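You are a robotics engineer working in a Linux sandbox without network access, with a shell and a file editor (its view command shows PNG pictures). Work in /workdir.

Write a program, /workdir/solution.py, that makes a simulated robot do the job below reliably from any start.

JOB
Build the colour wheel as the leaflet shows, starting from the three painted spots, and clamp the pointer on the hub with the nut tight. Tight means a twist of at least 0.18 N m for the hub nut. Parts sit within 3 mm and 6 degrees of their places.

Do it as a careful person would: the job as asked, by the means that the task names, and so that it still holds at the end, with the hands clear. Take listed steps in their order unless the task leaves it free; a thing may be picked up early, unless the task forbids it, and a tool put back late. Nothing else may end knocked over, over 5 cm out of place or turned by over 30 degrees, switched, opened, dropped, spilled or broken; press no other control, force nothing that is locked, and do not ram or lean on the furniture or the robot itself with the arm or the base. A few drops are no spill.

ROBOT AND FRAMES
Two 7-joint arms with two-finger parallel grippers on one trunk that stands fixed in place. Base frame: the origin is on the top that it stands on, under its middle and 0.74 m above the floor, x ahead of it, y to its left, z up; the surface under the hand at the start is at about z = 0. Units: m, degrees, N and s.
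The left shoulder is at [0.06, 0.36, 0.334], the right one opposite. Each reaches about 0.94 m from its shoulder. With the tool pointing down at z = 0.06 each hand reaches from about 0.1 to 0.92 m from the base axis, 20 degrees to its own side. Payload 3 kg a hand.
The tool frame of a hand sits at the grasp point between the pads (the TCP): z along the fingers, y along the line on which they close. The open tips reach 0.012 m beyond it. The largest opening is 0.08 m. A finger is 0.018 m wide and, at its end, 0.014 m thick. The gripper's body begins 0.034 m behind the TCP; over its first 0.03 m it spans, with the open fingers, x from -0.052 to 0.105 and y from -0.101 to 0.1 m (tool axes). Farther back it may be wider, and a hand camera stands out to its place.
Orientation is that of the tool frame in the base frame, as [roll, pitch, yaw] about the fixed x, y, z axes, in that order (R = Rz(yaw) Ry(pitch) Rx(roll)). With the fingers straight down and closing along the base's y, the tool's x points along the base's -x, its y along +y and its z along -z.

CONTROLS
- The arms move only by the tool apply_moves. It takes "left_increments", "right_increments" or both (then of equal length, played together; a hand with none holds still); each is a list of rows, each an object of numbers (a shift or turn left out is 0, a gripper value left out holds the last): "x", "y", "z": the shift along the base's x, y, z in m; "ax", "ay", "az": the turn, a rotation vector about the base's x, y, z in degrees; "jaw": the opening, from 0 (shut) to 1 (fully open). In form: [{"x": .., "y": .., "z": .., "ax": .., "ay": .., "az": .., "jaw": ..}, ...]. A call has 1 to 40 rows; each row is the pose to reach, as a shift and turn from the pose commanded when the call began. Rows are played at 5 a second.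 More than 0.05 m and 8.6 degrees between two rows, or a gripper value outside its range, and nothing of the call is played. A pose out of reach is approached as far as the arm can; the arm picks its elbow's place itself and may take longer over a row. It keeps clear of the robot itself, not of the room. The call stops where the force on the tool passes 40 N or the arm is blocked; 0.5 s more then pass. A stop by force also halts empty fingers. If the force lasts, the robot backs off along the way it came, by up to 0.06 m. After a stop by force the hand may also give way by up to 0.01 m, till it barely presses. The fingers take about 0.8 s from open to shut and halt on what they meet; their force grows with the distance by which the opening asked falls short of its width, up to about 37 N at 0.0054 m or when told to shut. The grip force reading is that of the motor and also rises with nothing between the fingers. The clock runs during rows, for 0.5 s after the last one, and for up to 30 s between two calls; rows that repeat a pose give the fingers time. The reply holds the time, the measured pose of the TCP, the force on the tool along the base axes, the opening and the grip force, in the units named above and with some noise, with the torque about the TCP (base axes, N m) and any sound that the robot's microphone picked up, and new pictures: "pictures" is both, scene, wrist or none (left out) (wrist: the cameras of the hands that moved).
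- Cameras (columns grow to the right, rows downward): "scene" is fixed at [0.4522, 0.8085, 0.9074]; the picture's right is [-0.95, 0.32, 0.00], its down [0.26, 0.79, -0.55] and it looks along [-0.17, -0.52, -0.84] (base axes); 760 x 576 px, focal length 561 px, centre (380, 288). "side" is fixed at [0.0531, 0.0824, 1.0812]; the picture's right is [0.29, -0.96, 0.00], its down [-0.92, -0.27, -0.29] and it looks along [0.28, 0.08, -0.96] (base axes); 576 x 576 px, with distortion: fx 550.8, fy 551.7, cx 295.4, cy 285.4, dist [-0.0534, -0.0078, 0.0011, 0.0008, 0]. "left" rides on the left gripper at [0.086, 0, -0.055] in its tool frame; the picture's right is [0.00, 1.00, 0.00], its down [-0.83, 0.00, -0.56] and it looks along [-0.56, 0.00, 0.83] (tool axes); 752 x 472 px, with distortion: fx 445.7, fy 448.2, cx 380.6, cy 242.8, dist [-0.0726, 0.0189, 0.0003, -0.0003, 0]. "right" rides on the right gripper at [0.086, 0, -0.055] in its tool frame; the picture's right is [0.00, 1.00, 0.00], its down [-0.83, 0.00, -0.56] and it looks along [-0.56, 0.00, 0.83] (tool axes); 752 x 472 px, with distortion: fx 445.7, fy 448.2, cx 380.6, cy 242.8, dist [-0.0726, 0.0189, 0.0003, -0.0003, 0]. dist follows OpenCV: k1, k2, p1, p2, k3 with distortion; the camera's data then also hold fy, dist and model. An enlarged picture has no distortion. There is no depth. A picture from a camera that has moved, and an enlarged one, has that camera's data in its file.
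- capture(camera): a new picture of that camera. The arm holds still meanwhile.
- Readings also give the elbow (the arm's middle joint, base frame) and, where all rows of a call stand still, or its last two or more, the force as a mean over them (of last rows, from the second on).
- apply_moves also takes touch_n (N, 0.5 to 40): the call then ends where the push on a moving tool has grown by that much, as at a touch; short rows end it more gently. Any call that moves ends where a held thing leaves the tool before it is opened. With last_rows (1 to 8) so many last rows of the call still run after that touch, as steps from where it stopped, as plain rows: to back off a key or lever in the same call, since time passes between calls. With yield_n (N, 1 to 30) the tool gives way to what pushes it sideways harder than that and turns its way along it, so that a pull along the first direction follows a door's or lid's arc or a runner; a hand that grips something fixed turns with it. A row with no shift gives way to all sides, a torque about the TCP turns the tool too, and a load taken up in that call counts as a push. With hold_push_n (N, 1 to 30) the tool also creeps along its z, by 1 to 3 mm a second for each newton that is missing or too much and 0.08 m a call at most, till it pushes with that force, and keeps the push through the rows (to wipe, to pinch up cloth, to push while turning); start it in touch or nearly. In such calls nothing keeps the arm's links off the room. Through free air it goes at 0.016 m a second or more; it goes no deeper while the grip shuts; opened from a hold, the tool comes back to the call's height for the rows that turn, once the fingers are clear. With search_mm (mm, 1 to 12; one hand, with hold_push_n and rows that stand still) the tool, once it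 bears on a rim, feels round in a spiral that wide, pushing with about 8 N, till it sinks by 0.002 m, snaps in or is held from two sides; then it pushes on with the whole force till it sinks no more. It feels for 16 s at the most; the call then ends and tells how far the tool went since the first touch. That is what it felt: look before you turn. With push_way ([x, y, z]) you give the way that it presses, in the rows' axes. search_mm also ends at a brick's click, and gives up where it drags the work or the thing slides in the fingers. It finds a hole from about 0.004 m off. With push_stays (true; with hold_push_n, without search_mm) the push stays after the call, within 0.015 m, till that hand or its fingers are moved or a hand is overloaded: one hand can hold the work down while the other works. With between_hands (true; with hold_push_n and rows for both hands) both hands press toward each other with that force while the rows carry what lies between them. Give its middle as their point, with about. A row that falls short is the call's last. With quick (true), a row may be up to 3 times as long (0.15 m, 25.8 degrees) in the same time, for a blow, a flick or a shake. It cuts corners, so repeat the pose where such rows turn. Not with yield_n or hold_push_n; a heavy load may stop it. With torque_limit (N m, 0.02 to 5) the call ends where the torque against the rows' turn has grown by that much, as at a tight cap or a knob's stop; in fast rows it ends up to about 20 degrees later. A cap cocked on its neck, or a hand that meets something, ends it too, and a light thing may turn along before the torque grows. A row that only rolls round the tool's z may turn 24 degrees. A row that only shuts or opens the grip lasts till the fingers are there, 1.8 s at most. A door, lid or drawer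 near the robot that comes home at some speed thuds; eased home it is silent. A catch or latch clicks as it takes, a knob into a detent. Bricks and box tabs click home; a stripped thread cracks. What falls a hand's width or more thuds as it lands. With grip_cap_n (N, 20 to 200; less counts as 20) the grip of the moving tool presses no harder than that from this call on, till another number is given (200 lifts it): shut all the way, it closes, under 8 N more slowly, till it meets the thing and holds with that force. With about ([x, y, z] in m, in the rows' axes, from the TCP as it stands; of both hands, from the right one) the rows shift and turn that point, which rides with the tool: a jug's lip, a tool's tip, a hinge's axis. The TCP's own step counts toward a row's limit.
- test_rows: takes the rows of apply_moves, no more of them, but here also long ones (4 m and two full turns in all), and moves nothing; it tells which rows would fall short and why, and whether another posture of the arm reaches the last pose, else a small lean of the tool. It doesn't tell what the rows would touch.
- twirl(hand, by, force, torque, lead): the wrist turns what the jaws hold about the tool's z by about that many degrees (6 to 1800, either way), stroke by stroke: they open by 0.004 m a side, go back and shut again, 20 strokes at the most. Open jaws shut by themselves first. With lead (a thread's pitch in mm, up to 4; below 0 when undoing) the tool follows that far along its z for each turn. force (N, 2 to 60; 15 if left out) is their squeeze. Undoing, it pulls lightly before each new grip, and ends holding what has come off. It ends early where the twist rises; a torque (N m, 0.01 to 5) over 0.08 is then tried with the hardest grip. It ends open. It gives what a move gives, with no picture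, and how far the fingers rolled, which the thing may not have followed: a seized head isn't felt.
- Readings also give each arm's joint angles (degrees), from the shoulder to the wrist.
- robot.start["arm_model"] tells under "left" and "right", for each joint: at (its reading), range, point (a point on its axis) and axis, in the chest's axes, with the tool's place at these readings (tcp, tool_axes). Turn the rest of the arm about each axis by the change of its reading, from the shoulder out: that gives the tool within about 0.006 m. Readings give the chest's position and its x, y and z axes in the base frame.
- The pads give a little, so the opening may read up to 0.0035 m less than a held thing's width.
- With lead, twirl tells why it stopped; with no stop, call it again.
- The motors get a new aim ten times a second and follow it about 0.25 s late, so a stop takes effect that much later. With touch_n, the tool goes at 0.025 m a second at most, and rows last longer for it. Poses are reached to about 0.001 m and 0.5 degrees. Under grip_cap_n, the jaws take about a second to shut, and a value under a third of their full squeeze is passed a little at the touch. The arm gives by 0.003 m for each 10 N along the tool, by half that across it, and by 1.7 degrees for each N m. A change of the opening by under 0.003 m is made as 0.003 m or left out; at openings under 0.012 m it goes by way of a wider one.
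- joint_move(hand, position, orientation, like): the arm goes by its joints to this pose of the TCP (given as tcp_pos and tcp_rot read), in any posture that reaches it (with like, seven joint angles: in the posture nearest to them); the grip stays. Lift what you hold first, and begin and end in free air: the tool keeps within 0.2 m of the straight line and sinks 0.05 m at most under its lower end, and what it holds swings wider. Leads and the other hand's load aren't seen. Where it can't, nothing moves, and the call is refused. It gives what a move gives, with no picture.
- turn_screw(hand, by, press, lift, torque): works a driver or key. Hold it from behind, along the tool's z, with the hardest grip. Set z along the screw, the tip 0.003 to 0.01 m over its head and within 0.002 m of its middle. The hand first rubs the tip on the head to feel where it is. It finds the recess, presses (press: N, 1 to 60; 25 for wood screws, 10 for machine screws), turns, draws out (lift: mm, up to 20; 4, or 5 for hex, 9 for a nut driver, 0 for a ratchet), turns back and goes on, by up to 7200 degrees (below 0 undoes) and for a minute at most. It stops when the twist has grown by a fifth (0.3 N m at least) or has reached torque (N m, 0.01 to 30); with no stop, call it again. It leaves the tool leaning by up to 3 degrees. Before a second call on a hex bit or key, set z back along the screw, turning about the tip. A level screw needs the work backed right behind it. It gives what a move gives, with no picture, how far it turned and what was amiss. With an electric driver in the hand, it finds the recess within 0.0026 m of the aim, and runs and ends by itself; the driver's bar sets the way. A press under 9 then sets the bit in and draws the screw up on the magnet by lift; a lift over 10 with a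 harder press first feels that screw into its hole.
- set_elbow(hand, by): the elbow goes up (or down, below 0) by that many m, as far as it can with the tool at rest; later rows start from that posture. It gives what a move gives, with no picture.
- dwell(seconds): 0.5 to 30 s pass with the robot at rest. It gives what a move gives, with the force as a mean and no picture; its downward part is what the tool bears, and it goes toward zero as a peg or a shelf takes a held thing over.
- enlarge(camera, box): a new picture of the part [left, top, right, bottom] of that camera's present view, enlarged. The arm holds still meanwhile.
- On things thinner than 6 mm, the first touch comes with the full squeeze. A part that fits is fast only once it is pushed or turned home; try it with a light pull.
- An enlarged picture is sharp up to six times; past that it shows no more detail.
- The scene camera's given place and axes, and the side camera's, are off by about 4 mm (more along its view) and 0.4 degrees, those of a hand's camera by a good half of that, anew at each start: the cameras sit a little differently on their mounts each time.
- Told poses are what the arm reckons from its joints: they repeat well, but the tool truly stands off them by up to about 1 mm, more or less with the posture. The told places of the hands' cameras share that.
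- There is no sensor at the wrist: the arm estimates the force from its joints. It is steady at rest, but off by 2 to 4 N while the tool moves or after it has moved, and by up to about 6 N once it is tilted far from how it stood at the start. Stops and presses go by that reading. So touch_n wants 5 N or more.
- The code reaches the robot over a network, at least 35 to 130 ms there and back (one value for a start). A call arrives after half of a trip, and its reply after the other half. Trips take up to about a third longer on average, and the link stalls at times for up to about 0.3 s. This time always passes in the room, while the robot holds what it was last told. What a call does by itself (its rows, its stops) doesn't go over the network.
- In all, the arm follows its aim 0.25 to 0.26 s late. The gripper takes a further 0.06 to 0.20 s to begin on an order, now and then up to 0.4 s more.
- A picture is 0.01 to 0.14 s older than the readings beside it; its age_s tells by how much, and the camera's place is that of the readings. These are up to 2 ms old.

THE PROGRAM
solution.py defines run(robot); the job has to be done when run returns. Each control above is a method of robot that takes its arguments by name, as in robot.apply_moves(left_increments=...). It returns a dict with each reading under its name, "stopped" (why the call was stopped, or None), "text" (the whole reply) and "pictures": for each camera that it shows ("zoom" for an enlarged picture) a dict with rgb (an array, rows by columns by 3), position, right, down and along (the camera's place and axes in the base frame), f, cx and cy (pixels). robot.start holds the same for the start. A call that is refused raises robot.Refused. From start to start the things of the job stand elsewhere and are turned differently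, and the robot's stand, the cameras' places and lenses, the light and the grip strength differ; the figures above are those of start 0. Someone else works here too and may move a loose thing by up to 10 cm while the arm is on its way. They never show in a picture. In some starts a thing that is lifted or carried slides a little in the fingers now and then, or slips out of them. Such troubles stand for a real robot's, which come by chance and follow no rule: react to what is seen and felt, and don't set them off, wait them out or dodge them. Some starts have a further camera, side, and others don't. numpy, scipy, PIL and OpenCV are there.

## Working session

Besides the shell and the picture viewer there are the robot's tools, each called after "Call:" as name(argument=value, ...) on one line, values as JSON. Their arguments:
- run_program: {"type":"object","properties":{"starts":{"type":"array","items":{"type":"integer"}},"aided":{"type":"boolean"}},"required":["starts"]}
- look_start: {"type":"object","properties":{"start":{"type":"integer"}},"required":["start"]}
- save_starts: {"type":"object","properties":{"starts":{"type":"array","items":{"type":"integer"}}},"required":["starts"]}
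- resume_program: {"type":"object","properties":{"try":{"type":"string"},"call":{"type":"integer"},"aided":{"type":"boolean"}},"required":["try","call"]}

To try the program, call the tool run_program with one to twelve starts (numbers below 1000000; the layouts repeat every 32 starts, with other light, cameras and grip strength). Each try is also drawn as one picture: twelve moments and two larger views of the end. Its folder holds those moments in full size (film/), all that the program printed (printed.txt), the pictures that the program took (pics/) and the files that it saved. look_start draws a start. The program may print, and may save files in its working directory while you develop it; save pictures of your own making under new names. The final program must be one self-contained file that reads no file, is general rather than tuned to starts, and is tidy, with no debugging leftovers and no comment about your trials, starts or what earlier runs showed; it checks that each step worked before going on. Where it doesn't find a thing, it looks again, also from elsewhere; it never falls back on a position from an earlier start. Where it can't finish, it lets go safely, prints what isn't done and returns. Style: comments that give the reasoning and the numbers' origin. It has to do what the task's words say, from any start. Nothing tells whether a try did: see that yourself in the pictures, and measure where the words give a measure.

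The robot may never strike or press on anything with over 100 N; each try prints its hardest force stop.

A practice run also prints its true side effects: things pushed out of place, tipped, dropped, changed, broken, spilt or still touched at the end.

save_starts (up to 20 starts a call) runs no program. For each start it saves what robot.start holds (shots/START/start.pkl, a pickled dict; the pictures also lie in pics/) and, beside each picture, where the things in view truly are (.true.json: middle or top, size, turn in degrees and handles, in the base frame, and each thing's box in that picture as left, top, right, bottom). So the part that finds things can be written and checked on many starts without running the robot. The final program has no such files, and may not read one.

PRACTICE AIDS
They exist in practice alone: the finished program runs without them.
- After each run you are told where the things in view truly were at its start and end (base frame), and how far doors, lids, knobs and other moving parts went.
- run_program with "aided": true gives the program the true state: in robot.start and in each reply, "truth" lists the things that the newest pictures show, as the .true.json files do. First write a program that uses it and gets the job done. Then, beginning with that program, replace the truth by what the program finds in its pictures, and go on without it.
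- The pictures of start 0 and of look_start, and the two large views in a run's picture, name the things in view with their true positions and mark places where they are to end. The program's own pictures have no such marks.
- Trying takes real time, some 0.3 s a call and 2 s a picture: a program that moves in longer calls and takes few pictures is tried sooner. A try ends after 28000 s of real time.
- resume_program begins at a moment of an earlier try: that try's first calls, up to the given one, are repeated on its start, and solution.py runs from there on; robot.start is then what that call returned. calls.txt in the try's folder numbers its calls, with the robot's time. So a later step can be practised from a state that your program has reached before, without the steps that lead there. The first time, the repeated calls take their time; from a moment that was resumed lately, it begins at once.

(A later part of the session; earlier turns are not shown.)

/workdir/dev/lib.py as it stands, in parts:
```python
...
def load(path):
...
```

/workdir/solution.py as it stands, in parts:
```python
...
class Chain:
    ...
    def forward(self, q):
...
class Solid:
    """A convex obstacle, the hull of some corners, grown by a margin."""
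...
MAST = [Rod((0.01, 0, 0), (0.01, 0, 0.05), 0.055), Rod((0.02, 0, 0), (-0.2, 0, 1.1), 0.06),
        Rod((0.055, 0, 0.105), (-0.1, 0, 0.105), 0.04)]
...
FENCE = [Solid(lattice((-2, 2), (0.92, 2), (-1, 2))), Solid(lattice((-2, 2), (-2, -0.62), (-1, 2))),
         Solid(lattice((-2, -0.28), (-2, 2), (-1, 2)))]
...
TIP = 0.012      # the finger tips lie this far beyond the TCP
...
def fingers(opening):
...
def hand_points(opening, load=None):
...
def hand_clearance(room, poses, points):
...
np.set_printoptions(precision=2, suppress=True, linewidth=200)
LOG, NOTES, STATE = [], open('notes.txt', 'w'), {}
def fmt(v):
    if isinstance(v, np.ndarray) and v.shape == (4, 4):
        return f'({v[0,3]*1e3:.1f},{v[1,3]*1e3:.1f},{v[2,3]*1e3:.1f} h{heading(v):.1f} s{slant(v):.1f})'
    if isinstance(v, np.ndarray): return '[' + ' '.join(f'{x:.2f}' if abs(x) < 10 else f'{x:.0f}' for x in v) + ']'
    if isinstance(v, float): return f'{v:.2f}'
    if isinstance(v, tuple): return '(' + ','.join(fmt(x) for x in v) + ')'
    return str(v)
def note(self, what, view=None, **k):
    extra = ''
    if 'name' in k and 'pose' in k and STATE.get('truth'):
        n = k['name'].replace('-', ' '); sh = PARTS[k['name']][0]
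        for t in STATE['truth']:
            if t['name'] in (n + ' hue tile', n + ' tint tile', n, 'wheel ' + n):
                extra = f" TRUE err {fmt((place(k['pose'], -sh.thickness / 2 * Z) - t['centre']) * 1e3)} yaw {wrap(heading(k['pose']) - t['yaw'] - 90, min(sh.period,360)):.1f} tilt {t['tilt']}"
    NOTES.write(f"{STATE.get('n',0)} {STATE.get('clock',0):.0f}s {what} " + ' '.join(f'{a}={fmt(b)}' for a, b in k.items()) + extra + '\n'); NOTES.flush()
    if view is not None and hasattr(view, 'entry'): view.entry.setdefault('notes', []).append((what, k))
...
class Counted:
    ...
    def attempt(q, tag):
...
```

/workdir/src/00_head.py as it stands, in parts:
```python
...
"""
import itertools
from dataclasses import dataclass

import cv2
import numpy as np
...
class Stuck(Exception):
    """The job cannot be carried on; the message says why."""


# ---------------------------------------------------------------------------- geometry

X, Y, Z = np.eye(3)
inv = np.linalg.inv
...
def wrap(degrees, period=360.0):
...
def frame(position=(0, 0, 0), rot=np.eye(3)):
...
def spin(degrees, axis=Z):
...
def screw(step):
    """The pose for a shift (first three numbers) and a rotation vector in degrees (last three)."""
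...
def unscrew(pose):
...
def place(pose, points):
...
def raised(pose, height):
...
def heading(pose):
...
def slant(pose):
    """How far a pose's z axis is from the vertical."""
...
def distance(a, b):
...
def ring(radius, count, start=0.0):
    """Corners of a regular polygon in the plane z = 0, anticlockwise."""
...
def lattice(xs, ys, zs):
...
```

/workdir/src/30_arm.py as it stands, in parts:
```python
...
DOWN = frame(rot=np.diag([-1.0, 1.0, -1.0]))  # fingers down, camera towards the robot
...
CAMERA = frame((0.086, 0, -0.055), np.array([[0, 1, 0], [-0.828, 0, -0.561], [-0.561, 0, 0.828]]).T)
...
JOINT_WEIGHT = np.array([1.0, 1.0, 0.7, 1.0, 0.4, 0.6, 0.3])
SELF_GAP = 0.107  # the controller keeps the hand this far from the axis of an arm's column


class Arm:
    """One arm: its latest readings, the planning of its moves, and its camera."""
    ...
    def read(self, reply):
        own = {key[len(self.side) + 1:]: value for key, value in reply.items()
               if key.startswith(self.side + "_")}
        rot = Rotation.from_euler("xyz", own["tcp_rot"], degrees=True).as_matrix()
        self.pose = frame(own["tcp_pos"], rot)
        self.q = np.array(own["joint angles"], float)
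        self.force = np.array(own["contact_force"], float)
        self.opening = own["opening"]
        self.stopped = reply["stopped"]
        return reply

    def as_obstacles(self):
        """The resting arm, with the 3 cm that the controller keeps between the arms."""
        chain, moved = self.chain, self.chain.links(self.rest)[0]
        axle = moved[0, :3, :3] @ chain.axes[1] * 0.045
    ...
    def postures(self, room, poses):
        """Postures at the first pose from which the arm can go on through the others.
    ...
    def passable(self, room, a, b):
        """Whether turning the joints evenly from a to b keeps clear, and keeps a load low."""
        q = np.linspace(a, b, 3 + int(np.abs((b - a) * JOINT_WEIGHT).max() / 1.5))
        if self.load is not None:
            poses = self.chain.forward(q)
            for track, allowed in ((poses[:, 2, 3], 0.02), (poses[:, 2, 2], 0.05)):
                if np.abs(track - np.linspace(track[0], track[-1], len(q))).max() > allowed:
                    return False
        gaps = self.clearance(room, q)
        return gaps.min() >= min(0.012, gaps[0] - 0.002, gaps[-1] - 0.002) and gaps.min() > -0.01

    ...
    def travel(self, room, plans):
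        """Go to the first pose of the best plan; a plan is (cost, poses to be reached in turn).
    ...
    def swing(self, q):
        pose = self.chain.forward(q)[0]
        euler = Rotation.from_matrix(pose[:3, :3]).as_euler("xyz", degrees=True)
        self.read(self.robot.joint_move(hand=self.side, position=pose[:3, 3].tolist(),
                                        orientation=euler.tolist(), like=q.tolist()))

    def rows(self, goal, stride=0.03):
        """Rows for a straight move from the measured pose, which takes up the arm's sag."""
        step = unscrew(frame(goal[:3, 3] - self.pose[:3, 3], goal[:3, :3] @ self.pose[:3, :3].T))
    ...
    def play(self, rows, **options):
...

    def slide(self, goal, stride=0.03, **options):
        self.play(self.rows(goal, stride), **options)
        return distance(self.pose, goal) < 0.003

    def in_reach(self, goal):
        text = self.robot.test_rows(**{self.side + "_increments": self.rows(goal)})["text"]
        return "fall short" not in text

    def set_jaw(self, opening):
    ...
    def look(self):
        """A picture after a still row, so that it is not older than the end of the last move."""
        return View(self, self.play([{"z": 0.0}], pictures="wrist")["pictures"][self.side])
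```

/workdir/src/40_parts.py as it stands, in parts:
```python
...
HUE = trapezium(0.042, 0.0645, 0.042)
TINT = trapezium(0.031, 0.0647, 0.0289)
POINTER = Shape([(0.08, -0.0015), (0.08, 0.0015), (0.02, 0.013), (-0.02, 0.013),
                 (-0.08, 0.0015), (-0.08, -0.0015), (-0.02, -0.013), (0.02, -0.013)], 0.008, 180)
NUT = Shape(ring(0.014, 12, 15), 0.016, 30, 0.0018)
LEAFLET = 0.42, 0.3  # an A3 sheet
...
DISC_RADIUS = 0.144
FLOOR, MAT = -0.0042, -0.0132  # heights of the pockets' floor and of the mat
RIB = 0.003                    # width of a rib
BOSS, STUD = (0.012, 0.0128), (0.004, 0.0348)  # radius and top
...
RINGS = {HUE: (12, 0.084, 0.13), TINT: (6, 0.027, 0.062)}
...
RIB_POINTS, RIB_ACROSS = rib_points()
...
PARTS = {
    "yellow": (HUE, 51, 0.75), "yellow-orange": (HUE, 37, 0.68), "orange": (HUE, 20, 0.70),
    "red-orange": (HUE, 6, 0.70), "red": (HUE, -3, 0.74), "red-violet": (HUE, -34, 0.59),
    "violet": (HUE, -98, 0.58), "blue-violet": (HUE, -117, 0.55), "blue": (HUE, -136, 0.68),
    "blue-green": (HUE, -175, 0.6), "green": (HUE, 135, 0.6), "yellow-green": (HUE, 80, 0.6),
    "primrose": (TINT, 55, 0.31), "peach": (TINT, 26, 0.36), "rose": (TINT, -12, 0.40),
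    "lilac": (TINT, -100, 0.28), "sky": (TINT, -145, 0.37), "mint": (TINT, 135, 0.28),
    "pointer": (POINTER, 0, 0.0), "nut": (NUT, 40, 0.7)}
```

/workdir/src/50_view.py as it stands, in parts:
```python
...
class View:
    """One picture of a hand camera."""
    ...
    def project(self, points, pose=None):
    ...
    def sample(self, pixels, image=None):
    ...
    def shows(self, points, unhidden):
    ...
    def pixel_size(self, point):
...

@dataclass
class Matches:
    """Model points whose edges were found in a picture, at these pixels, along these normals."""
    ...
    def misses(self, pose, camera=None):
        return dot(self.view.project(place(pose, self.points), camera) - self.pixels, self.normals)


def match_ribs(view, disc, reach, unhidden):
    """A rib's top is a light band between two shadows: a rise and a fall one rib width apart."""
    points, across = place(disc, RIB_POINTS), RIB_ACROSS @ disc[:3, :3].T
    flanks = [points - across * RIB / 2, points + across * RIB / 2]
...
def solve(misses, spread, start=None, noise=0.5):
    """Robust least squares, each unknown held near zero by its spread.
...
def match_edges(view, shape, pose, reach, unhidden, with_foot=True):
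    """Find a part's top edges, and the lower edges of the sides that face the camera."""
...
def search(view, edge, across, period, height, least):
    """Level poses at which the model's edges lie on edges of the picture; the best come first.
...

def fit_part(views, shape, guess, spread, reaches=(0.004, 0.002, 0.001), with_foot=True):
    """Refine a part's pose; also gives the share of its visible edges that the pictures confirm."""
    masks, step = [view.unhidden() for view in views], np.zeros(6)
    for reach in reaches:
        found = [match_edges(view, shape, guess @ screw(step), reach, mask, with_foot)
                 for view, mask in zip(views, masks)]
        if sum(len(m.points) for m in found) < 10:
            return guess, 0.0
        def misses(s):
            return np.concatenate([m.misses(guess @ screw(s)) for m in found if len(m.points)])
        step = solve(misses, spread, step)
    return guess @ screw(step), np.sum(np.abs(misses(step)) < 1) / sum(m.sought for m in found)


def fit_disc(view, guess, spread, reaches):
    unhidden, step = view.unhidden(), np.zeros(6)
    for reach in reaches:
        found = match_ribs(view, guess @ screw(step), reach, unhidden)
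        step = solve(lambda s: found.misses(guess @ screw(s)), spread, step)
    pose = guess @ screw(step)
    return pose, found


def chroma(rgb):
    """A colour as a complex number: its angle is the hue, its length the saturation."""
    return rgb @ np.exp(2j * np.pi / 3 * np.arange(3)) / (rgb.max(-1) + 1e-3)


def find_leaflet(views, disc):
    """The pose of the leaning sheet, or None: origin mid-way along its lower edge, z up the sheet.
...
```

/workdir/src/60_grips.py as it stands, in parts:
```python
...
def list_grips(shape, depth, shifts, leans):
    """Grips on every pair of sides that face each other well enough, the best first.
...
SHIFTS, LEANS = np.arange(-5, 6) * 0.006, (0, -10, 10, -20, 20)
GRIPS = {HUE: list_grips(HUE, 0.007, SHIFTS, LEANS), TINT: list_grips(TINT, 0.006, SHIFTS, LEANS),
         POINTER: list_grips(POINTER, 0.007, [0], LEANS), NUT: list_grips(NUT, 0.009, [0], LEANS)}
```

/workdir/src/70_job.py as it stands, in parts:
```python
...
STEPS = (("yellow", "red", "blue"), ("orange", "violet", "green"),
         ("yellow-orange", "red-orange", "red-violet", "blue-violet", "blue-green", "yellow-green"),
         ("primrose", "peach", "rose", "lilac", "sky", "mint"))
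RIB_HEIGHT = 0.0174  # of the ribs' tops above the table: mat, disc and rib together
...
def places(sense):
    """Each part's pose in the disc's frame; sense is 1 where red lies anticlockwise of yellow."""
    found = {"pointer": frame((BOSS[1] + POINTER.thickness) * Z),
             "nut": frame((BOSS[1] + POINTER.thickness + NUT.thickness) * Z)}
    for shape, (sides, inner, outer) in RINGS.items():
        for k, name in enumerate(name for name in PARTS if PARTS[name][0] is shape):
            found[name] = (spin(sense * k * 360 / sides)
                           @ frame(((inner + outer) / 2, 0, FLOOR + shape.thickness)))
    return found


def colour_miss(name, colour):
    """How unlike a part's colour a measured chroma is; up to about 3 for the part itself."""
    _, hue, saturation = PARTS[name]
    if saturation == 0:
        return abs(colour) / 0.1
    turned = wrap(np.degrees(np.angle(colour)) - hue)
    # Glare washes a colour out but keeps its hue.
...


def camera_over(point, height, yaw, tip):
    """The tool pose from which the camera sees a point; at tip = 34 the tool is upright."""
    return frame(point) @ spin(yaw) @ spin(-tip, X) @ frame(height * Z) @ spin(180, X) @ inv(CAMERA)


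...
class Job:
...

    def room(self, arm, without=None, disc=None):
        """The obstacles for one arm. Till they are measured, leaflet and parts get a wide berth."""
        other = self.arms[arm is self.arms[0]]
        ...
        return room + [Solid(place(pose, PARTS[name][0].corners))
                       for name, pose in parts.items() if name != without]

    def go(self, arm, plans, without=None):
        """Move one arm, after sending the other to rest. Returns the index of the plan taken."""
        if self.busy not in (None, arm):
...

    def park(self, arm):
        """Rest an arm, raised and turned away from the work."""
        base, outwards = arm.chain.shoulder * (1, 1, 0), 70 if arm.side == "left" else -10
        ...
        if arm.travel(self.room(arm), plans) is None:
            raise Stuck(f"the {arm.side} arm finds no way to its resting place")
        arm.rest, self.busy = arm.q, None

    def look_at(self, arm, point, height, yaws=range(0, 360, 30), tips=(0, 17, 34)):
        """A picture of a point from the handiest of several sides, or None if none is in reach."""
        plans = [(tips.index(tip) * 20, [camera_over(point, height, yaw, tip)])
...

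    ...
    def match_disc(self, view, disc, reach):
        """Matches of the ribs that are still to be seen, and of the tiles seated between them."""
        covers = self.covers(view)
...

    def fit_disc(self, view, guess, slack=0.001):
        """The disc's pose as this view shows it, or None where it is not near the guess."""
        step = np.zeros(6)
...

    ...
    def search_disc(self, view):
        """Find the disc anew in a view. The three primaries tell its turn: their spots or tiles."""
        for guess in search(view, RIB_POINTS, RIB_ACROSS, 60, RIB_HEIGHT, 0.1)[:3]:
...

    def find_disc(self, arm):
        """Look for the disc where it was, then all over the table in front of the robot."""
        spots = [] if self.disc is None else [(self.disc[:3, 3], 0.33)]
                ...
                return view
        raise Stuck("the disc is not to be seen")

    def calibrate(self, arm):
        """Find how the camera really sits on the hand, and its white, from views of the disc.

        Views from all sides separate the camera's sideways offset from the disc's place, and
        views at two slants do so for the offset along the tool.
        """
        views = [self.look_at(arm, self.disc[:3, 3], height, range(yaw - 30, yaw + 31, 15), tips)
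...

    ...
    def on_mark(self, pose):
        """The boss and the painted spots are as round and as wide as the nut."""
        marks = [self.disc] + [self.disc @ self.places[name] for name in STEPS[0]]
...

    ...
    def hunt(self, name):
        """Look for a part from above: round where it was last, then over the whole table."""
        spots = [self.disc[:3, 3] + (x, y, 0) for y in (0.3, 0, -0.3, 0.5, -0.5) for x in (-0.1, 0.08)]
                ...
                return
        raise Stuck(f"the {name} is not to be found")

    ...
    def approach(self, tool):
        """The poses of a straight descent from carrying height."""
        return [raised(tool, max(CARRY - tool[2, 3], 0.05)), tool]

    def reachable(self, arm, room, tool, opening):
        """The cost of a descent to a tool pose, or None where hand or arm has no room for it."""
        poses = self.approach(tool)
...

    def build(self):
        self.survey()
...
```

View /workdir/runs/009_start0/film.png

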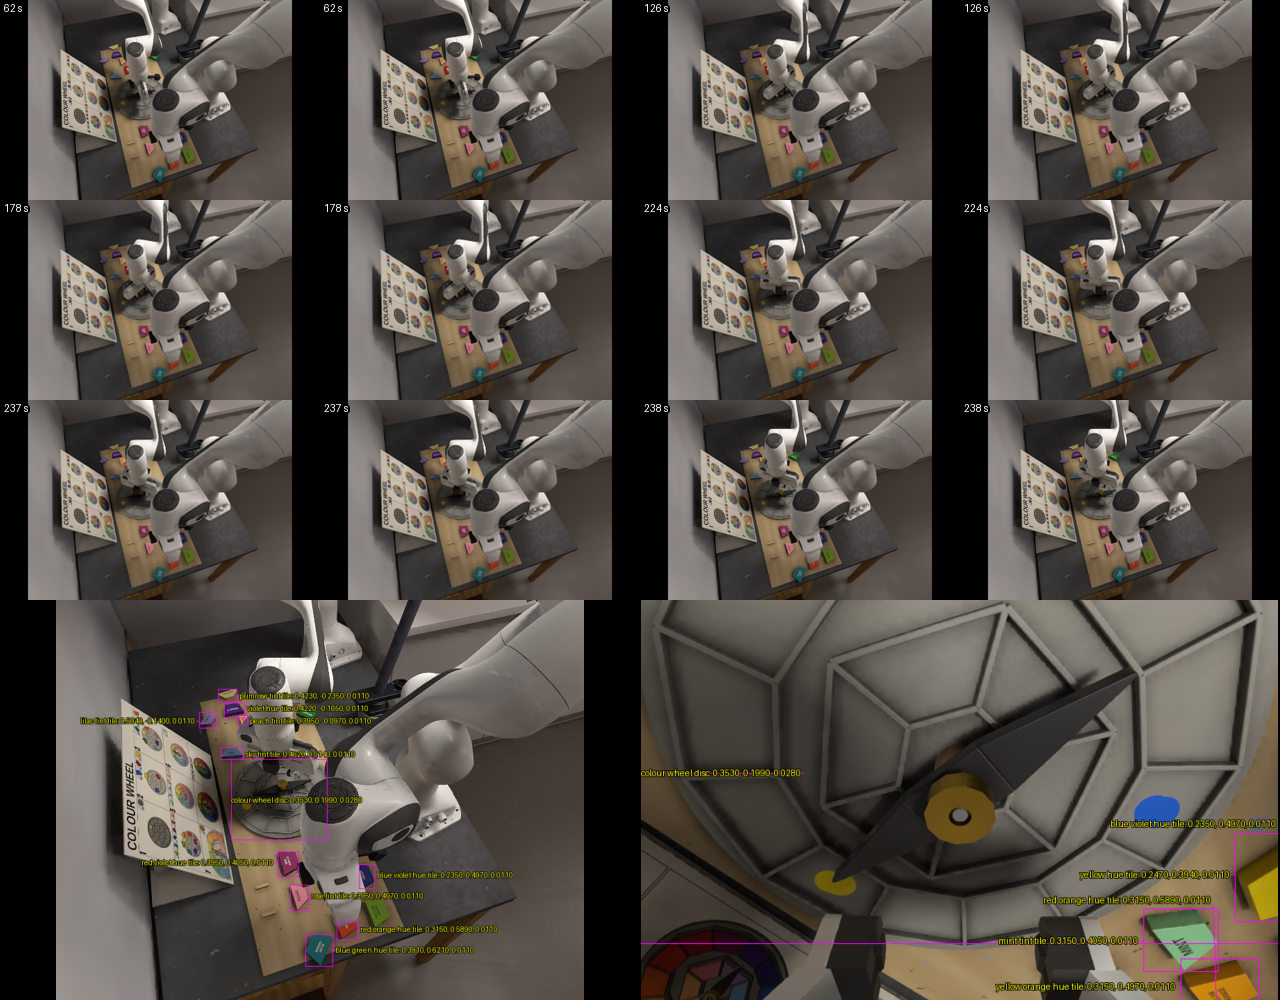

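```bash
cd /workdir && cp -r src dev/src_bak1 && python3 - <<'E'
import re
def sub(p, a, b):
    s = open(p).read(); assert s.count(a) == 1, (p, a, s.count(a)); open(p, 'w').write(s.replace(a, b))
sub('src/00_head.py', '''    """The job cannot be carried on; the message says why."""
''', '''    """The job cannot be carried on; the message says why."""


class Setback(Exception):
    """A move or a grip did not work out: take stock and plan anew."""
''')
sub('src/00_head.py', 'import itertools\nfrom dataclasses import dataclass\n', 'import itertools\nfrom collections import Counter\nfrom dataclasses import dataclass, replace\n')
p = 'src/30_arm.py'
sub(p, '''        self.stopped = reply["stopped"]
        return reply
''', '''        self.stopped = reply["stopped"]
        if self.load is not None and self.opening < EMPTY:
            self.load = None
            raise Setback("a part slipped out of the fingers")
        return reply
''')
sub(p, '''from the axis of an arm's column
''', '''from the axis of an arm's column
MOST_TIP = 15     # joint_move refuses to tip a load by more than 18 degrees
EMPTY = 0.012     # no grip on a part is as narrow as this
''')
sub(p, '''            poses = self.chain.forward(q)
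            for track, allowed in ((poses[:, 2, 3], 0.02), (poses[:, 2, 2], 0.05)):
                if np.abs(track - np.linspace(track[0], track[-1], len(q))).max() > allowed:
                    return False
''', '''            poses = self.chain.forward(q)
            heights, ups = poses[:, 2, 3], poses[:, 2, :3]
            if (np.abs(heights - np.linspace(heights[0], heights[-1], len(q))).max() > 0.02
                    or (ups @ ups[0]).min() < np.cos(np.radians(MOST_TIP))):
                return False
''')
sub(p, 'and keeps a load low."""', 'and a load low and level."""')
sub(p, '''orientation=euler.tolist(), like=q.tolist()))
''', '''orientation=euler.tolist(), like=q.tolist()))
        if self.stopped:
            raise Setback(self.stopped)
''')
sub(p, '''    def slide(self, goal, stride=0.03, **options):
        self.play(self.rows(goal, stride), **options)
        return distance(self.pose, goal) < 0.003

    def in_reach(self, goal):
        text = self.robot.test_rows(**{self.side + "_increments": self.rows(goal)})["text"]
        return "fall short" not in text
''', '''    def slide(self, goal):
        """A straight move through free air."""
        self.play(self.rows(goal))
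        if self.stopped or distance(self.pose, goal) > 0.004:
            raise Setback(self.stopped or "the arm fell short of its aim")

    def lower(self, goal, beyond=0.0):
        """Go down to a pose or a little beyond, stopping at a touch; gives the height left over."""
        self.play(self.rows(raised(goal, -beyond), 0.005), touch_n=TOUCH)
        return self.pose[2, 3] - goal[2, 3]

    def rise(self):
        """Straight up to carrying height."""
        self.play(self.rows(raised(self.pose, max(CARRY - self.pose[2, 3], 0.04))))
''')
sub(p, '''EMPTY = 0.012 ''', '''TOUCH = 8         # N, twice the error of the force reading during a move
CARRY = 0.085     # height of the TCP on the way: a held tile clears the stud by 1 cm
EMPTY = 0.012 ''')
p = 'src/50_view.py'
sub(p, '''def fit_part(views, shape, guess, spread, reaches=(0.004, 0.002, 0.001), with_foot=True):
    """Refine a part's pose; also gives the share of its visible edges that the pictures confirm."""
    masks, step = [view.unhidden() for view in views], np.zeros(6)
    for reach in reaches:
        found = [match_edges(view, shape, guess @ screw(step), reach, mask, with_foot)
                 for view, mask in zip(views, masks)]
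        if sum(len(m.points) for m in found) < 10:
            return guess, 0.0
        def misses(s):
            return np.concatenate([m.misses(guess @ screw(s)) for m in found if len(m.points)])
        step = solve(misses, spread, step)
    return guess @ screw(step), np.sum(np.abs(misses(step)) < 1) / sum(m.sought for m in found)
''', '''def fit_part(view, shape, guess, spread, reach, unhidden, with_foot=True):
    """Refine a part's pose; also gives the share of its visible edges that the picture confirms."""
    step = np.zeros(6)
    for share in (1, 0.5, 0.25):
        found = match_edges(view, shape, guess @ screw(step), share * reach, unhidden, with_foot)
        if len(found.points) < 10:
            return guess, 0.0
        step = solve(lambda s: found.misses(guess @ screw(s)), spread, step)
    return guess @ screw(step), found.confirm(guess @ screw(step))
''')
s = open(p).read()
s = s[:s.index('def fit_disc(view')] + s[s.index('def chroma(rgb)'):]
open(p, 'w').write(s)
sub(p, '''- self.pixels, self.normals)
''', '''- self.pixels, self.normals)

    def confirm(self, pose):
        """The share of the points sought that lie within a pixel of where this pose puts them."""
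        return np.sum(np.abs(self.misses(pose)) < 1) / self.sought
''')
sub('src/60_grips.py', '''@dataclass
class Grip:''', '''@dataclass(eq=False)
class Grip:''')
sub('src/60_grips.py', 'list_grips(TINT, 0.006,', 'list_grips(TINT, 0.0055,')
open('src/60_grips.py', 'a').write('''\
''')
E
rm src/70_job.py
cat > src/70_scene.py <<'E'
# ---------------------------------------------------------------------------- what lies where

# The leaflet's steps. The hues run round the disc in the order of PARTS, from yellow by way of
# red to blue, and each tint lies inside the hue that it is made from.
STEPS = (("yellow", "red", "blue"), ("orange", "violet", "green"),
         ("yellow-orange", "red-orange", "red-violet", "blue-violet", "blue-green", "yellow-green"),
         ("primrose", "peach", "rose", "lilac", "sky", "mint"), ("pointer",), ("nut",))
RIB_HEIGHT = 0.0174           # of the ribs' tops above the table: mat, disc and rib together
LEVELS = (0.0, 0.012, 0.022)  # above the mat: a part may also lie on the ribs or on seated tiles


def places(sense):
    """Each part's pose in the disc's frame; sense is 1 where red lies anticlockwise of yellow."""
    found = {"pointer": frame((BOSS[1] + POINTER.thickness) * Z),
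             "nut": frame((BOSS[1] + POINTER.thickness + NUT.thickness) * Z)}
    for shape, (sides, inner, outer) in RINGS.items():
        for k, name in enumerate(name for name in PARTS if SHAPES[name] is shape):
            found[name] = (spin(sense * k * 360 / sides)
                           @ frame(((inner + outer) / 2, 0, FLOOR + shape.thickness)))
    return found


def colour_miss(name, colour):
    """How unlike a part's colour a measured chroma is; up to about 3 for the part itself."""
    _, hue, saturation = PARTS[name]
    if saturation == 0:
        return abs(colour) / 0.1
    turned = wrap(np.degrees(np.angle(colour)) - hue)
    # Glare washes a colour out but keeps its hue.
    faded = np.log((abs(colour) + 0.02) / (saturation + 0.02))
    return np.hypot(turned / (2 + 1 / saturation), faded / 0.22)


def camera_over(point, height, yaw, tip):
    """The tool pose from which the camera sees a point; at tip = 34 the tool is upright."""
    return frame(point) @ spin(yaw) @ spin(-tip, X) @ frame(height * Z) @ spin(180, X) @ inv(CAMERA)


class Scene:
    """What is known of the table, and the looking that keeps it up to date."""

    def __init__(self, robot):
        self.robot = robot
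        self.arms = [Arm(robot, "left"), Arm(robot, "right")]
        self.busy = None     # the arm that is away from its resting place
        self.disc = None     # the disc's pose
        self.leaflet = None  # the leaflet's pose
        self.places = {}     # name: pose in the disc's frame where the part belongs
        self.loose = {}      # name: pose where it was last seen
        self.seated = {}     # name: pose in the disc's frame where it was put

    def note(self, *a, **k):
        pass

    # ---- the room

    def room(self, arm, without=None, disc=None):
        """The obstacles for one arm. Till they are measured, leaflet and parts get a wide berth."""
        other = self.arms[arm is self.arms[0]]
        disc = self.disc if disc is None else disc
        room = MAST + FENCE + [arm.column] + other.as_obstacles()
        if self.leaflet is None:
            sheet = np.r_[lattice([0.45], (-2, 2), [0]), lattice([0.6], (-2, 2), [0.3])]
        else:
            sheet = place(self.leaflet, lattice([0], np.array([-0.5, 0.5]) * LEAFLET[0], (0, LEAFLET[1])))
        back = sheet[:, 0].max() + 0.03  # the wall stands just behind the leaflet
        room += [Solid(np.r_[sheet, sheet * (0, 1, 1) + back * X, sheet * (0, 1, 0) + back * X], 0.005),
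                 Solid(lattice((back, 2), (-2, 2), (-1, 2)))]
        if disc is None:
            return room + [Solid(lattice((-2, 2), (-2, 2), (-1, 0.06)))]
        room.append(Solid(lattice((-2, 2), (-2, 2), (-1, disc[2, 3] + MAT))))
        for radius, top in ((DISC_RADIUS, 0), BOSS, STUD):
            room.append(Solid(place(disc, np.r_[ring(radius, 24) + top * Z, ring(radius, 24) + MAT * Z])))
        parts = {**self.loose, **{name: disc @ pose for name, pose in self.seated.items()}}
        return room + [Solid(place(pose, SHAPES[name].corners))
                       for name, pose in parts.items() if name != without]

    def go(self, arm, plans):
        """Move one arm, after sending the other to rest. Returns the index of the plan taken."""
        if self.busy not in (None, arm):
            self.park(self.busy)
        self.busy = arm
        return arm.travel(self.room(arm), plans)

    def park(self, arm):
        """Rest an arm, raised and turned away from the work."""
        base, outwards = arm.chain.shoulder * (1, 1, 0), 70 if arm.side == "left" else -10
        plans = [(abs(off), [frame(base) @ spin(outwards + off) @ frame((0.36, 0, 0.34)) @ DOWN])
                 for off in (0, -10, 10)]
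        if arm.travel(self.room(arm), plans) is None:
            raise Setback(f"the {arm.side} arm finds no way to its resting place")
        arm.rest, self.busy = arm.q, None

    def look_at(self, arm, point, height, yaws=range(0, 360, 30), tips=(0, 17, 34)):
        """A picture of a point from the handiest of several sides, or None if none is in reach."""
        tips = tips if arm.load is None else (34,)
        plans = [(tips.index(tip) * 20, [camera_over(point, height, yaw, tip)])
                 for yaw in yaws for tip in tips]
        return None if self.go(arm, plans) is None else arm.look()

    # ---- the disc

    def covers(self, view, without=None):
        """The bodies that may hide the wheel in a view: the hub, its parts, and the hand's load."""
        bodies = [] if view.arm.load is None else [place(view.tool, view.arm.load)]
        if without == "nut":
            return bodies
        bodies += [place(self.disc, np.r_[ring(radius, 8) + top * Z, ring(radius, 8)])
                   for radius, top in (BOSS, STUD)[without == "pointer":]]
        return bodies + [place(self.disc @ pose, SHAPES[name].corners) for name, pose in self.seated.items()
                         if SHAPES[name] not in RINGS and name != without]

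    def match_disc(self, view, disc, reach):
        """Matches of the ribs that are still to be seen, and of the tiles seated between them."""
        covers = self.covers(view)
        tiles = [(SHAPES[name], pose) for name, pose in self.seated.items() if SHAPES[name] in RINGS]
        bodies = [place(disc @ pose, shape.corners) for shape, pose in tiles]
        found = [match_ribs(view, disc, reach, view.unhidden(covers + bodies))]
        unhidden = view.unhidden(covers)
        for shape, pose in tiles:
            edges = match_edges(view, shape, disc @ pose, reach, unhidden, False)
            found.append(replace(edges, points=place(pose, edges.points)))
        return Matches(view, *(np.concatenate([getattr(m, key) for m in found])
                               for key in ("points", "pixels", "normals")), sum(m.sought for m in found))

    def fit_disc(self, view, guess, slack=0.001):
        """The disc's pose as this view shows it, or None where it is not near the guess."""
        step = np.zeros(6)
        for reach in (3 * slack, 2 * slack, 0.0012, 0.0008):
            found = self.match_disc(view, guess @ screw(step), reach)
            if len(found.points) < 25:
                self.note("disc few", view, n=len(found.points))
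                return None
            step = solve(lambda s: found.misses(guess @ screw(s)),
                         (slack, slack, slack / 2, 0.1, 0.1, 400 * slack), step)
        pose = guess @ screw(step)
        # Seated tiles lie up to 0.6 mm off the middle of their pockets.
        allowed = 1 + 0.0006 / view.pixel_size(pose[:3, 3]) * (found.points[:, 2] > 0.001)
        quality = np.sum(np.abs(found.misses(pose)) < allowed) / found.sought
        self.note("disc", view, n=found.sought, q=quality, step=step * [1e3, 1e3, 1e3, 1, 1, 1])
        return pose if quality > 0.6 else None

    def follow_disc(self, view, slack=0.001):
        """Take the disc's pose from the newest view, which shares the arm's present error."""
        pose = self.fit_disc(view, frame((*self.disc[:2, 3], RIB_HEIGHT)) @ spin(heading(self.disc)), slack)
        if pose is None:
            raise Setback("the disc is not where it was")
        self.disc = pose

    def search_disc(self, view):
        """Find the disc anew in a view. The three primaries tell its turn: their spots or tiles."""
        for guess in search(view, RIB_POINTS, RIB_ACROSS, 60, RIB_HEIGHT, 0.1)[:3]:
            options = []
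            for sense, k in itertools.product((-1, 1), range(6)):
                disc, layout = guess @ spin(60 * k), self.places or places(sense)
                misses = []
                for name in STEPS[0]:
                    spot = disc @ layout[name] @ frame((0 if name in self.seated else -HUE.thickness) * Z)
                    points = place(spot, ring(0.015 if name in self.seated else 0.005, 12))
                    if view.shows(points, view.unhidden()).all():
                        colour = np.median(view.sample(view.project(points)[:, None]), (0, 1))
                        misses.append(abs(chroma(colour) - 0.7 * np.exp(1j * np.radians(PARTS[name][1]))))
                if len(misses) >= 2:
                    options.append((np.mean(misses), disc, layout))
            miss, disc, layout = min(options, key=lambda option: option[0], default=(1, None, None))
            before, self.disc = self.disc, disc
            self.disc = self.fit_disc(view, disc, 0.003) if miss < 0.35 else None
            if self.disc is not None:
                self.places = layout
                return True
            self.disc = before
        return False

    def find_disc(self, arm):
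        """Look for the disc where it was, then all over the table in front of the robot."""
        spots = [] if self.disc is None else [(self.disc[:3, 3], 0.33)]
        for point, height in spots + [((0.33, y, 0), 0.45) for y in (0.25, 0, 0.5, -0.25)]:
            view = self.look_at(arm, point, height)
            if view and self.search_disc(view):
                return view
        raise Setback("the disc is not to be seen")

    def calibrate(self, arm):
        """Find how the camera really sits on the hand, and its white, from views of the disc.

        Views from all sides separate the camera's sideways offset from the disc's place, and
        views at two slants do so for the offset along the tool.
        """
        views = [self.look_at(arm, self.disc[:3, 3], height, range(yaw - 30, yaw + 31, 15), tips)
                 for yaw, height, tips in ((90, 0.3, (0, 17)), (0, 0.2, (34, 17)), (270, 0.24, (0, 17, 34)),
                                           (180, 0.2, (34, 17)), (90, 0.17, (34,)))]
        views = [view for view in views if view]
        poses = [self.fit_disc(view, self.disc, 0.003) for view in views]
        found = [self.match_disc(v, pose, 0.001) for v, pose in zip(views, poses) if pose is not None]
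        if len(found) < max(len(views) - 1, 3):
            raise Setback(f"the {arm.side} camera gets too few good views of the disc")
        level = frame((*self.disc[:2, 3], RIB_HEIGHT)) @ spin(heading(self.disc))
        # Unknowns: the disc, the mount, and for each view the arm's own error of about 0.3 mm.
        x = solve(lambda x: np.concatenate([
            m.misses(frame(x[12 + 3 * k:15 + 3 * k]) @ level @ screw(x[:6]), m.view.told @ screw(x[6:12]))
            for k, m in enumerate(found)]),
            [0.005, 0.005, 0.0004, 0.05, 0.05, 1, 0.003, 0.003, 0.005] + [0.3] * 3 + [0.0003] * 3 * len(found),
            noise=0.3)
        self.disc, arm.mount = level @ screw(x[:6]), x[6:12]
        self.note("mount", None, n=len(found), mount=arm.mount * [1e3, 1e3, 1e3, 1, 1, 1], disc=unscrew(self.disc) * [1e3, 1e3, 1e3, 1, 1, 1])
        grey = np.concatenate([m.view.sample(m.pixels[:, None])[:, 0] for m in found])
        arm.white = np.median(grey[grey.max(1) < 245], 0)

    def sits(self, view, name):
        """Whether a view shows a part in its place. On a rib, a tile has a corner 4 mm too high."""
        shape, goal = SHAPES[name], self.disc @ self.seated[name]
        spread = {POINTER: (0.0005, 0.0005, 0.002, 1, 1, 4), NUT: (0.0003, 0.0003, 0.004, 1, 1, 15)}
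        pose, quality = fit_part(view, shape, goal, spread.get(shape, (0.0006, 0.0006, 0.002, 3, 3, 1)),
                                 0.003, view.unhidden(self.covers(view, name)), False)
        off = inv(goal) @ pose
        lift = (place(off, shape.top) - shape.top)[:, 2].max()
        self.note("check", view, name=name, q=quality, pose=pose, lift=lift * 1e3, d=unscrew(off) * [1e3, 1e3, 1e3, 1, 1, 1])
        return (quality > 0.6 and lift < 0.0025 and np.linalg.norm(off[:2, 3]) < 0.002
                and (shape is NUT or abs(heading(off)) < 5))

    # ---- the loose parts

    def resting(self, shape):
        """The height of a part's top as it lies on the mat; the pointer lies on two rests."""
        return self.disc[2, 3] + MAT + (0.016 if shape is POINTER else shape.thickness)

    def notice(self, views, levels=LEVELS[:1]):
        """Look for the parts in some views and record where they lie. Returns the names found."""
        seen = []
        shapes = [shape for shape in GRIPS if any(SHAPES[name] is shape for name in PARTS - self.seated.keys())]
        for view, shape, level in itertools.product(views, shapes, levels):
            unhidden = view.unhidden()
            kin = [name for name in PARTS if SHAPES[name] is shape]
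            for guess in search(view, shape.edge, shape.outward, shape.period,
                                self.resting(shape) + level, 0.35)[:40]:
                colour = view.colour(shape, guess, unhidden)
                tone = chroma(colour / view.arm.white * view.arm.white.mean())
                if (min(colour_miss(name, tone) for name in kin) > 5
                        or shape is POINTER and colour.max() > 0.7 * view.arm.white.max()
                        or shape is NUT and self.on_mark(guess)):
                    continue
                roll = 1 if shape is POINTER else 4  # the pointer is too narrow to show its roll
                pose, quality = fit_part(view, shape, guess, (0.003, 0.003, 0.002, roll, 4, 5), 0.004, unhidden)
                share = view.shows(place(pose, shape.edge), unhidden).mean()
                if quality > 0.8 and share > 0.7:
                    seen.append((quality + 0.2 * share, shape, pose, tone))
        distinct = []
        for item in sorted(seen, key=lambda item: -item[0]):
            if all(np.linalg.norm((item[2] - other[2])[:2, 3]) > 0.02 for other in distinct):
                distinct.append(item)
        # Each name goes to one thing only; nearness to its last place settles close colours.
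        known = {**self.loose, **{name: self.disc @ pose for name, pose in self.seated.items()}}
        cost = np.array([[colour_miss(name, tone) - 2 * (name in known and distance(known[name], pose) < 0.02)
                          if SHAPES[name] is shape else 99 for name in PARTS]
                         for _, shape, pose, tone in distinct]).reshape(-1, len(PARTS))
        found = []
        for i, j in zip(*linear_sum_assignment(np.minimum(cost, 6))):
            name = list(PARTS)[j]
            if cost[i, j] < 5 and name not in self.seated:
                self.loose[name] = distinct[i][2]
                found.append(name)
                self.note("part", None, name=name, pose=distinct[i][2], cost=cost[i, j], q=distinct[i][0], tone=(np.degrees(np.angle(distinct[i][3])), abs(distinct[i][3])))
        return found

    def on_mark(self, pose):
        """The boss and the painted spots are as round and as wide as the nut."""
        marks = [self.disc] + [self.disc @ self.places[name] for name in STEPS[0]]
        return any(np.linalg.norm((pose - mark)[:2, 3]) < 0.01 for mark in marks)

    def hunt(self, name, last=None):
        """Look for a part from above: round where it was last, then over the whole table."""
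        spots = [self.disc[:3, 3] + (x, y, 0) for y in (0.3, 0, -0.3, 0.5, -0.5) for x in (-0.1, 0.08)]
        if last is not None:
            last = np.r_[last[:2], self.disc[2, 3]]
            spots = [last] + sorted(spots, key=lambda spot: np.linalg.norm(spot - last))
        self.loose.pop(name, None)
        for spot in spots:
            nearer = sorted(self.arms, key=lambda arm: abs(np.linalg.norm(spot - arm.chain.shoulder) - 0.6))
            view = self.look_at(nearer[0], spot, 0.3) or self.look_at(nearer[1], spot, 0.3)
            if view and (name in self.notice([view]) or name in self.notice([view], LEVELS)):
                return
        raise Setback(f"the {name} is not to be found")

    def survey(self):
        """Find the disc, calibrate both cameras on it, and find the leaflet and the parts."""
        views = [self.find_disc(self.arms[0])]
        for arm, side in zip(self.arms, (1, -1)):
            self.calibrate(arm)
            if self.leaflet is None:
                views.append(self.look_at(arm, self.disc[:3, 3] + 0.2 * X, 0.42, (90, 75, 105), (34, 17)))
                self.leaflet = find_leaflet([view for view in views if view], self.disc)
                self.note("leaflet", None, pose=self.leaflet)
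            views += [self.look_at(arm, self.disc[:3, 3] + (x, side * 0.3, 0), 0.36, (90, 270))
                      for x in (0.06, -0.08)]
        self.notice([view for view in views if view])


E
cat > src/80_job.py <<'E'
# ---------------------------------------------------------------------------- the job

JAW_PLAY = 0.007  # the jaws open this much wider than a part to come down over it
RELEASE = 0.003   # and this much to let go, the smallest step that they make
TWIST = 0.26      # N m: well over the 0.18 asked, and under what turns the full wheel on its mat
PITCH = 1.4       # mm, of the stud's thread
PATIENCE = 16     # actions in a row that may pass without a part getting to its place


def approach(tool):
    """The poses of a straight descent from carrying height."""
    return [raised(tool, max(CARRY - tool[2, 3], 0.04)), tool]


def descent_cost(arm, room, tool, opening):
    """The cost of a descent to a tool pose, or None where hand or arm has no room for it."""
    poses = approach(tool)
    line = [raised(tool, h) for h in np.linspace(0, distance(*poses), 6)]
    if hand_clearance(room, line, hand_points(opening)).min() < 0.0003:
        return None
    return min((cost for cost, _ in arm.postures(room, poses)), default=None)


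class Job(Scene):
    def __init__(self, robot):
        super().__init__(robot)
        self.home = None       # the disc's heading at the start
        self.handled = None    # name of the part that was gone for last
        self.grip = None       # how the busy arm holds it
        self.used = Counter()  # how often a grip was tried, so that others get their turn

    # ---- planning

    def picks(self, name, pose, firm=True, without=None):
        """Ways to take a part that lies at a pose, as (cost, arm, grip), the handy grips first."""
        rooms = {arm: self.room(arm, (name, without)) for arm in self.arms}
        ways = [(grip.cost + 100 * self.used[name, arm, grip] + 30 * (arm is not self.busy), arm, grip)
                for grip in GRIPS[SHAPES[name]] if grip.firm or not firm for arm in self.arms]
        for cost, arm, grip in sorted(ways, key=lambda way: way[0]):
            extra = descent_cost(arm, rooms[arm], pose @ grip.tool, grip.width + JAW_PLAY)
            if extra is not None:
                yield cost + extra, arm, grip

    def seats(self, name, arm, grip, disc, room):
        """Ways to put a held part in its place, as (cost, its pose in the disc's frame)."""
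        goals = [self.places[name] @ spin(yaw) for yaw in range(0, 360, SHAPES[name].period)]
        costs = [descent_cost(arm, room, disc @ goal @ grip.tool, grip.width) for goal in goals]
        return [(cost, goal) for cost, goal in zip(costs, goals) if cost is not None]

    def seatable(self, name, disc):
        """Whether some arm gets at a part's place with some grip."""
        rooms = {arm: self.room(arm, (name,), disc) for arm in self.arms}
        return any(self.seats(name, arm, grip, disc, rooms[arm])
                   for grip in GRIPS[SHAPES[name]] if grip.firm for arm in self.arms)

    def plan(self, name, pose):
        """The best of the first few picks that also get the part into its place, or None."""
        rooms, plans = {arm: self.room(arm, (name,)) for arm in self.arms}, []
        for cost, arm, grip in self.picks(name, pose):
            seats = self.seats(name, arm, grip, self.disc, rooms[arm])
            plans += [(cost + min(seat[0] for seat in seats), arm, grip)] if seats else []
            if len(plans) == 4:
                break
        return min(plans, key=lambda plan: plan[0], default=None)

    def free_spots(self, name):
        """Poses for putting a part down on the table with room round it, the nearest first."""
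        taken = [place(pose, SHAPES[other].edge) for other, pose in self.loose.items()]
        taken += [place(self.disc, ring(DISC_RADIUS, 48)), self.disc[None, :3, 3]]
        spots = lattice(self.disc[0, 3] + np.arange(-0.15, 0.1, 0.02), np.arange(-0.4, 0.61, 0.02),
                        [self.resting(SHAPES[name])])
        gaps = np.linalg.norm(spots[:, None, :2] - np.concatenate(taken)[:, :2], axis=2).min(1)
        outside = np.linalg.norm(spots - self.disc[:3, 3], axis=1) > DISC_RADIUS
        spots = spots[outside & (gaps > np.linalg.norm(SHAPES[name].top, axis=1).max() + 0.02)]
        # Both arms work best about half a metre from their columns.
        awkward = sum(np.abs(np.linalg.norm((spots - arm.chain.shoulder)[:, :2], axis=1) - 0.5) ** 2
                      for arm in self.arms)
        return [frame(spot) @ spin(yaw) for spot in spots[np.argsort(awkward)][::2] for yaw in range(0, 360, 45)]

    # ---- handling

    def pick(self, name, arm, grip):
        """Look at a part from close by and take it, unless the look calls for a new plan."""
        shape, expected = SHAPES[name], self.loose[name]
        self.handled = name
        self.used[name, arm, grip] += 1
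        self.note("plan", None, name=name, arm=arm.side, cost=grip.cost, firm=grip.firm)
        if self.go(arm, [(0, approach(expected @ grip.tool))]) is None:
            return
        arm.set_jaw(grip.width + JAW_PLAY)
        view = arm.look()
        if name not in self.notice([view], [expected[2, 3] - self.resting(shape)]):
            raise Setback(f"the {name} is not where it was")
        pose = self.loose[name]
        pose = pose @ spin(shape.period * round(wrap(heading(expected) - heading(pose)) / shape.period))
        if slant(pose) < 3:  # within the error of the fit
            pose = frame(pose[:3, 3]) @ spin(heading(pose))
        self.loose[name], tool = pose, pose @ grip.tool
        self.note("pick", view, name=name, pose=pose)
        if (distance(pose, expected) > 0.015 or abs(wrap(heading(pose) - heading(expected))) > 15
                or descent_cost(arm, self.room(arm, (name,)), tool, grip.width + JAW_PLAY) is None):
            self.used[name, arm, grip] -= 1
            return
        arm.slide(raised(tool, 0.015))
        arm.lower(tool)
        self.note("down", None, off=unscrew(inv(tool) @ arm.pose) * [1e3, 1e3, 1e3, 1, 1, 1], q=arm.q)
        if distance(arm.pose, tool) > 0.0025:
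            raise Setback(f"the fingers did not get down over the {name}")
        arm.set_jaw(0)
        self.note("shut", None, d=(arm.opening - grip.width) * 1e3, force=arm.force)
        if not -0.006 < arm.opening - grip.width < 0.003:
            arm.set_jaw(grip.width + JAW_PLAY)
            raise Setback(f"the fingers did not close on the {name}")
        arm.load, self.grip = place(inv(grip.tool), shape.corners), grip
        del self.loose[name]
        arm.rise()

    def measure_grip(self, arm, view):
        """Fit the held part in a view, and correct the grip by how it really sits in the fingers."""
        shape, guess = SHAPES[self.handled], inv(self.grip.tool)
        # The pads fix the part across the fingers; along them it may have slid or tipped.
        across = np.abs(guess[1, :3]) > 0.7
        spread = np.r_[np.where(across, 0.0005, 0.002), np.where(across, 3, 0.7)]
        unhidden, best = view.unhidden(), (0, None)
        for tip, x, z in itertools.product((0, 8, -8), (0, 0.004, -0.004, 0.008, -0.008), (0, 0.003)):
            pose, quality = fit_part(view, shape, view.tool @ frame((x, 0, z)) @ spin(tip, Y) @ guess,
                                     spread, 0.003, unhidden)
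            best = max(best, (quality, pose), key=lambda fit: fit[0])
            if quality > 0.85:
                break
        self.note("held", view, name=self.handled, q=best[0], pose=best[1], first=(tip, x, z), d=None if best[1] is None else unscrew(inv(view.tool @ guess) @ best[1]) * [1e3, 1e3, 1e3, 1, 1, 1])
        if best[0] < 0.7:
            self.grip = replace(self.grip, firm=False)
            raise Setback(f"the {self.handled} does not sit well in the fingers")
        self.grip = replace(self.grip, tool=inv(best[1]) @ view.tool)
        arm.load = place(inv(self.grip.tool), shape.corners)

    def let_go(self, arm, play):
        arm.load = None
        arm.set_jaw(self.grip.width + play)
        arm.rise()

    def seat(self, arm, seats):
        """Bring the held part over its place, aim by the camera, lower it in and check it."""
        name, shape = self.handled, SHAPES[self.handled]
        taken = self.go(arm, [(cost, approach(self.disc @ goal @ self.grip.tool)) for cost, goal in seats])
        if taken is None:
            self.grip = replace(self.grip, firm=False)
            return
        goal = seats[taken][1]
        # How far above its place the part meets the ribs or the stud's tip.
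        entry = -FLOOR if shape in RINGS else STUD[1] - goal[2, 3] + shape.thickness
        for height in (entry + 0.01, entry + 0.003):
            view = arm.look()
            self.measure_grip(arm, view)
            self.follow_disc(view)
            tool = self.disc @ goal @ self.grip.tool
            if descent_cost(arm, self.room(arm), tool, self.grip.width - 0.001) is None:
                self.grip = replace(self.grip, firm=False)
                return arm.rise()
            arm.slide(raised(tool, height))
        self.note("align", None, off=unscrew(inv(raised(tool, height)) @ arm.pose) * [1e3, 1e3, 1e3, 1, 1, 1])
        # The nut only slides on as far as the thread, about half of the way.
        enough = entry - 0.003 if shape is NUT else 0.002
        left = arm.lower(tool, 0.001)
        self.note("in", None, left=left * 1e3, off=unscrew(inv(tool) @ arm.pose) * [1e3, 1e3, 1e3, 1, 1, 1], force=arm.force, q=arm.q)
        if left > enough:
            arm.play([{"z": 0.0}] * 3, hold_push_n=TOUCH, search_mm=3, push_way=[0, 0, -1])
            left = arm.pose[2, 3] - tool[2, 3]
            self.note("searched", None, left=left * 1e3, off=unscrew(inv(tool) @ arm.pose) * [1e3, 1e3, 1e3, 1, 1, 1], force=arm.force)
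        if left > enough:
            raise Setback(f"the {name} did not go in")
        self.seated[name] = goal
        if shape is NUT:
            return self.tighten(arm)
        self.let_go(arm, RELEASE)
        view = arm.look()
        self.follow_disc(view)
        if not self.sits(view, name):
            self.inspect([name])

    def tighten(self, arm):
        """Run the nut down the thread, about six turns, till the twist is there."""
        arm.load = None
        for _ in range(6):
            reply = arm.read(self.robot.twirl(hand=arm.side, by=900, torque=TWIST, lead=PITCH))
            self.note("twirl", None, rolled=reply["fingers rolled"], pose=arm.pose, text=reply["text"][-200:].replace("\n", "|"))
            if arm.stopped:
                break
        tight = "torque asked" in (arm.stopped or "")
        arm.rise()
        if not tight:
            raise Stuck("the nut does not come tight")

    def set_down(self, arm):
        """Put the held part on the table, if possible so that it can go from there to its place."""
        name, room = self.handled, self.room(arm)
        wanted = self.seatable(name, self.disc)
        poses = (pose for pose in self.free_spots(name)
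                 if descent_cost(arm, room, pose @ self.grip.tool, self.grip.width + JAW_PLAY) is not None)
        poses = list(itertools.islice(poses, 40))
        handy = (pose for pose in poses
                 if (self.plan(name, pose) if wanted else next(self.picks(name, pose), None)))
        for pose in itertools.chain(itertools.islice(handy, 3), poses[:3]):
            tool = pose @ self.grip.tool
            if self.go(arm, [(0, approach(tool))]) is not None:
                break
        else:
            raise Setback(f"there is no place to put the {name} down")
        arm.slide(raised(tool, 0.02))
        left = arm.lower(tool, 0.006)  # beside the mat the table is 4 mm lower
        self.note("put", None, name=name, pose=pose, left=left * 1e3)
        self.loose[name] = raised(pose, left + 0.002)
        self.let_go(arm, JAW_PLAY)

    def turn_disc(self, angle):
        """Turn the disc on its mat, by the six-sided rib round the hub."""
        width = 2 * RINGS[TINT][1] + RIB
        ways = []
        for arm, k in itertools.product(self.arms, range(6)):
            grip = spin(30 + 60 * k) @ frame((FLOOR + TIP) * Z) @ DOWN
            hover = raised(self.disc @ grip, 0.001 - FLOOR)
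            if descent_cost(arm, self.room(arm), hover, width + JAW_PLAY) is not None:
                poses = approach(hover) + [hover @ spin(-a) for a in np.linspace(0, angle, 10)]
                ways += [(cost + 30 * (arm is not self.busy), arm, grip, poses)
                         for cost, _ in arm.postures(self.room(arm), poses)[:1]]
        for _, arm, grip, poses in sorted(ways, key=lambda way: way[0]):
            if self.go(arm, [(0, poses)]) is not None:
                break
        else:
            raise Stuck("no hand gets at the disc to turn it")
        self.handled = None
        arm.set_jaw(width + JAW_PLAY)
        self.follow_disc(arm.look())
        arm.slide(raised(self.disc @ grip, 0.012))
        left = arm.lower(self.disc @ grip, 0.002)
        self.note("rib", None, left=left * 1e3, angle=angle)
        if left > 0.002:
            raise Setback("the fingers did not get down beside the rib")
        arm.slide(raised(arm.pose, 0.0012))
        arm.set_jaw(0)
        self.note("rib shut", None, d=(arm.opening - width) * 1e3)
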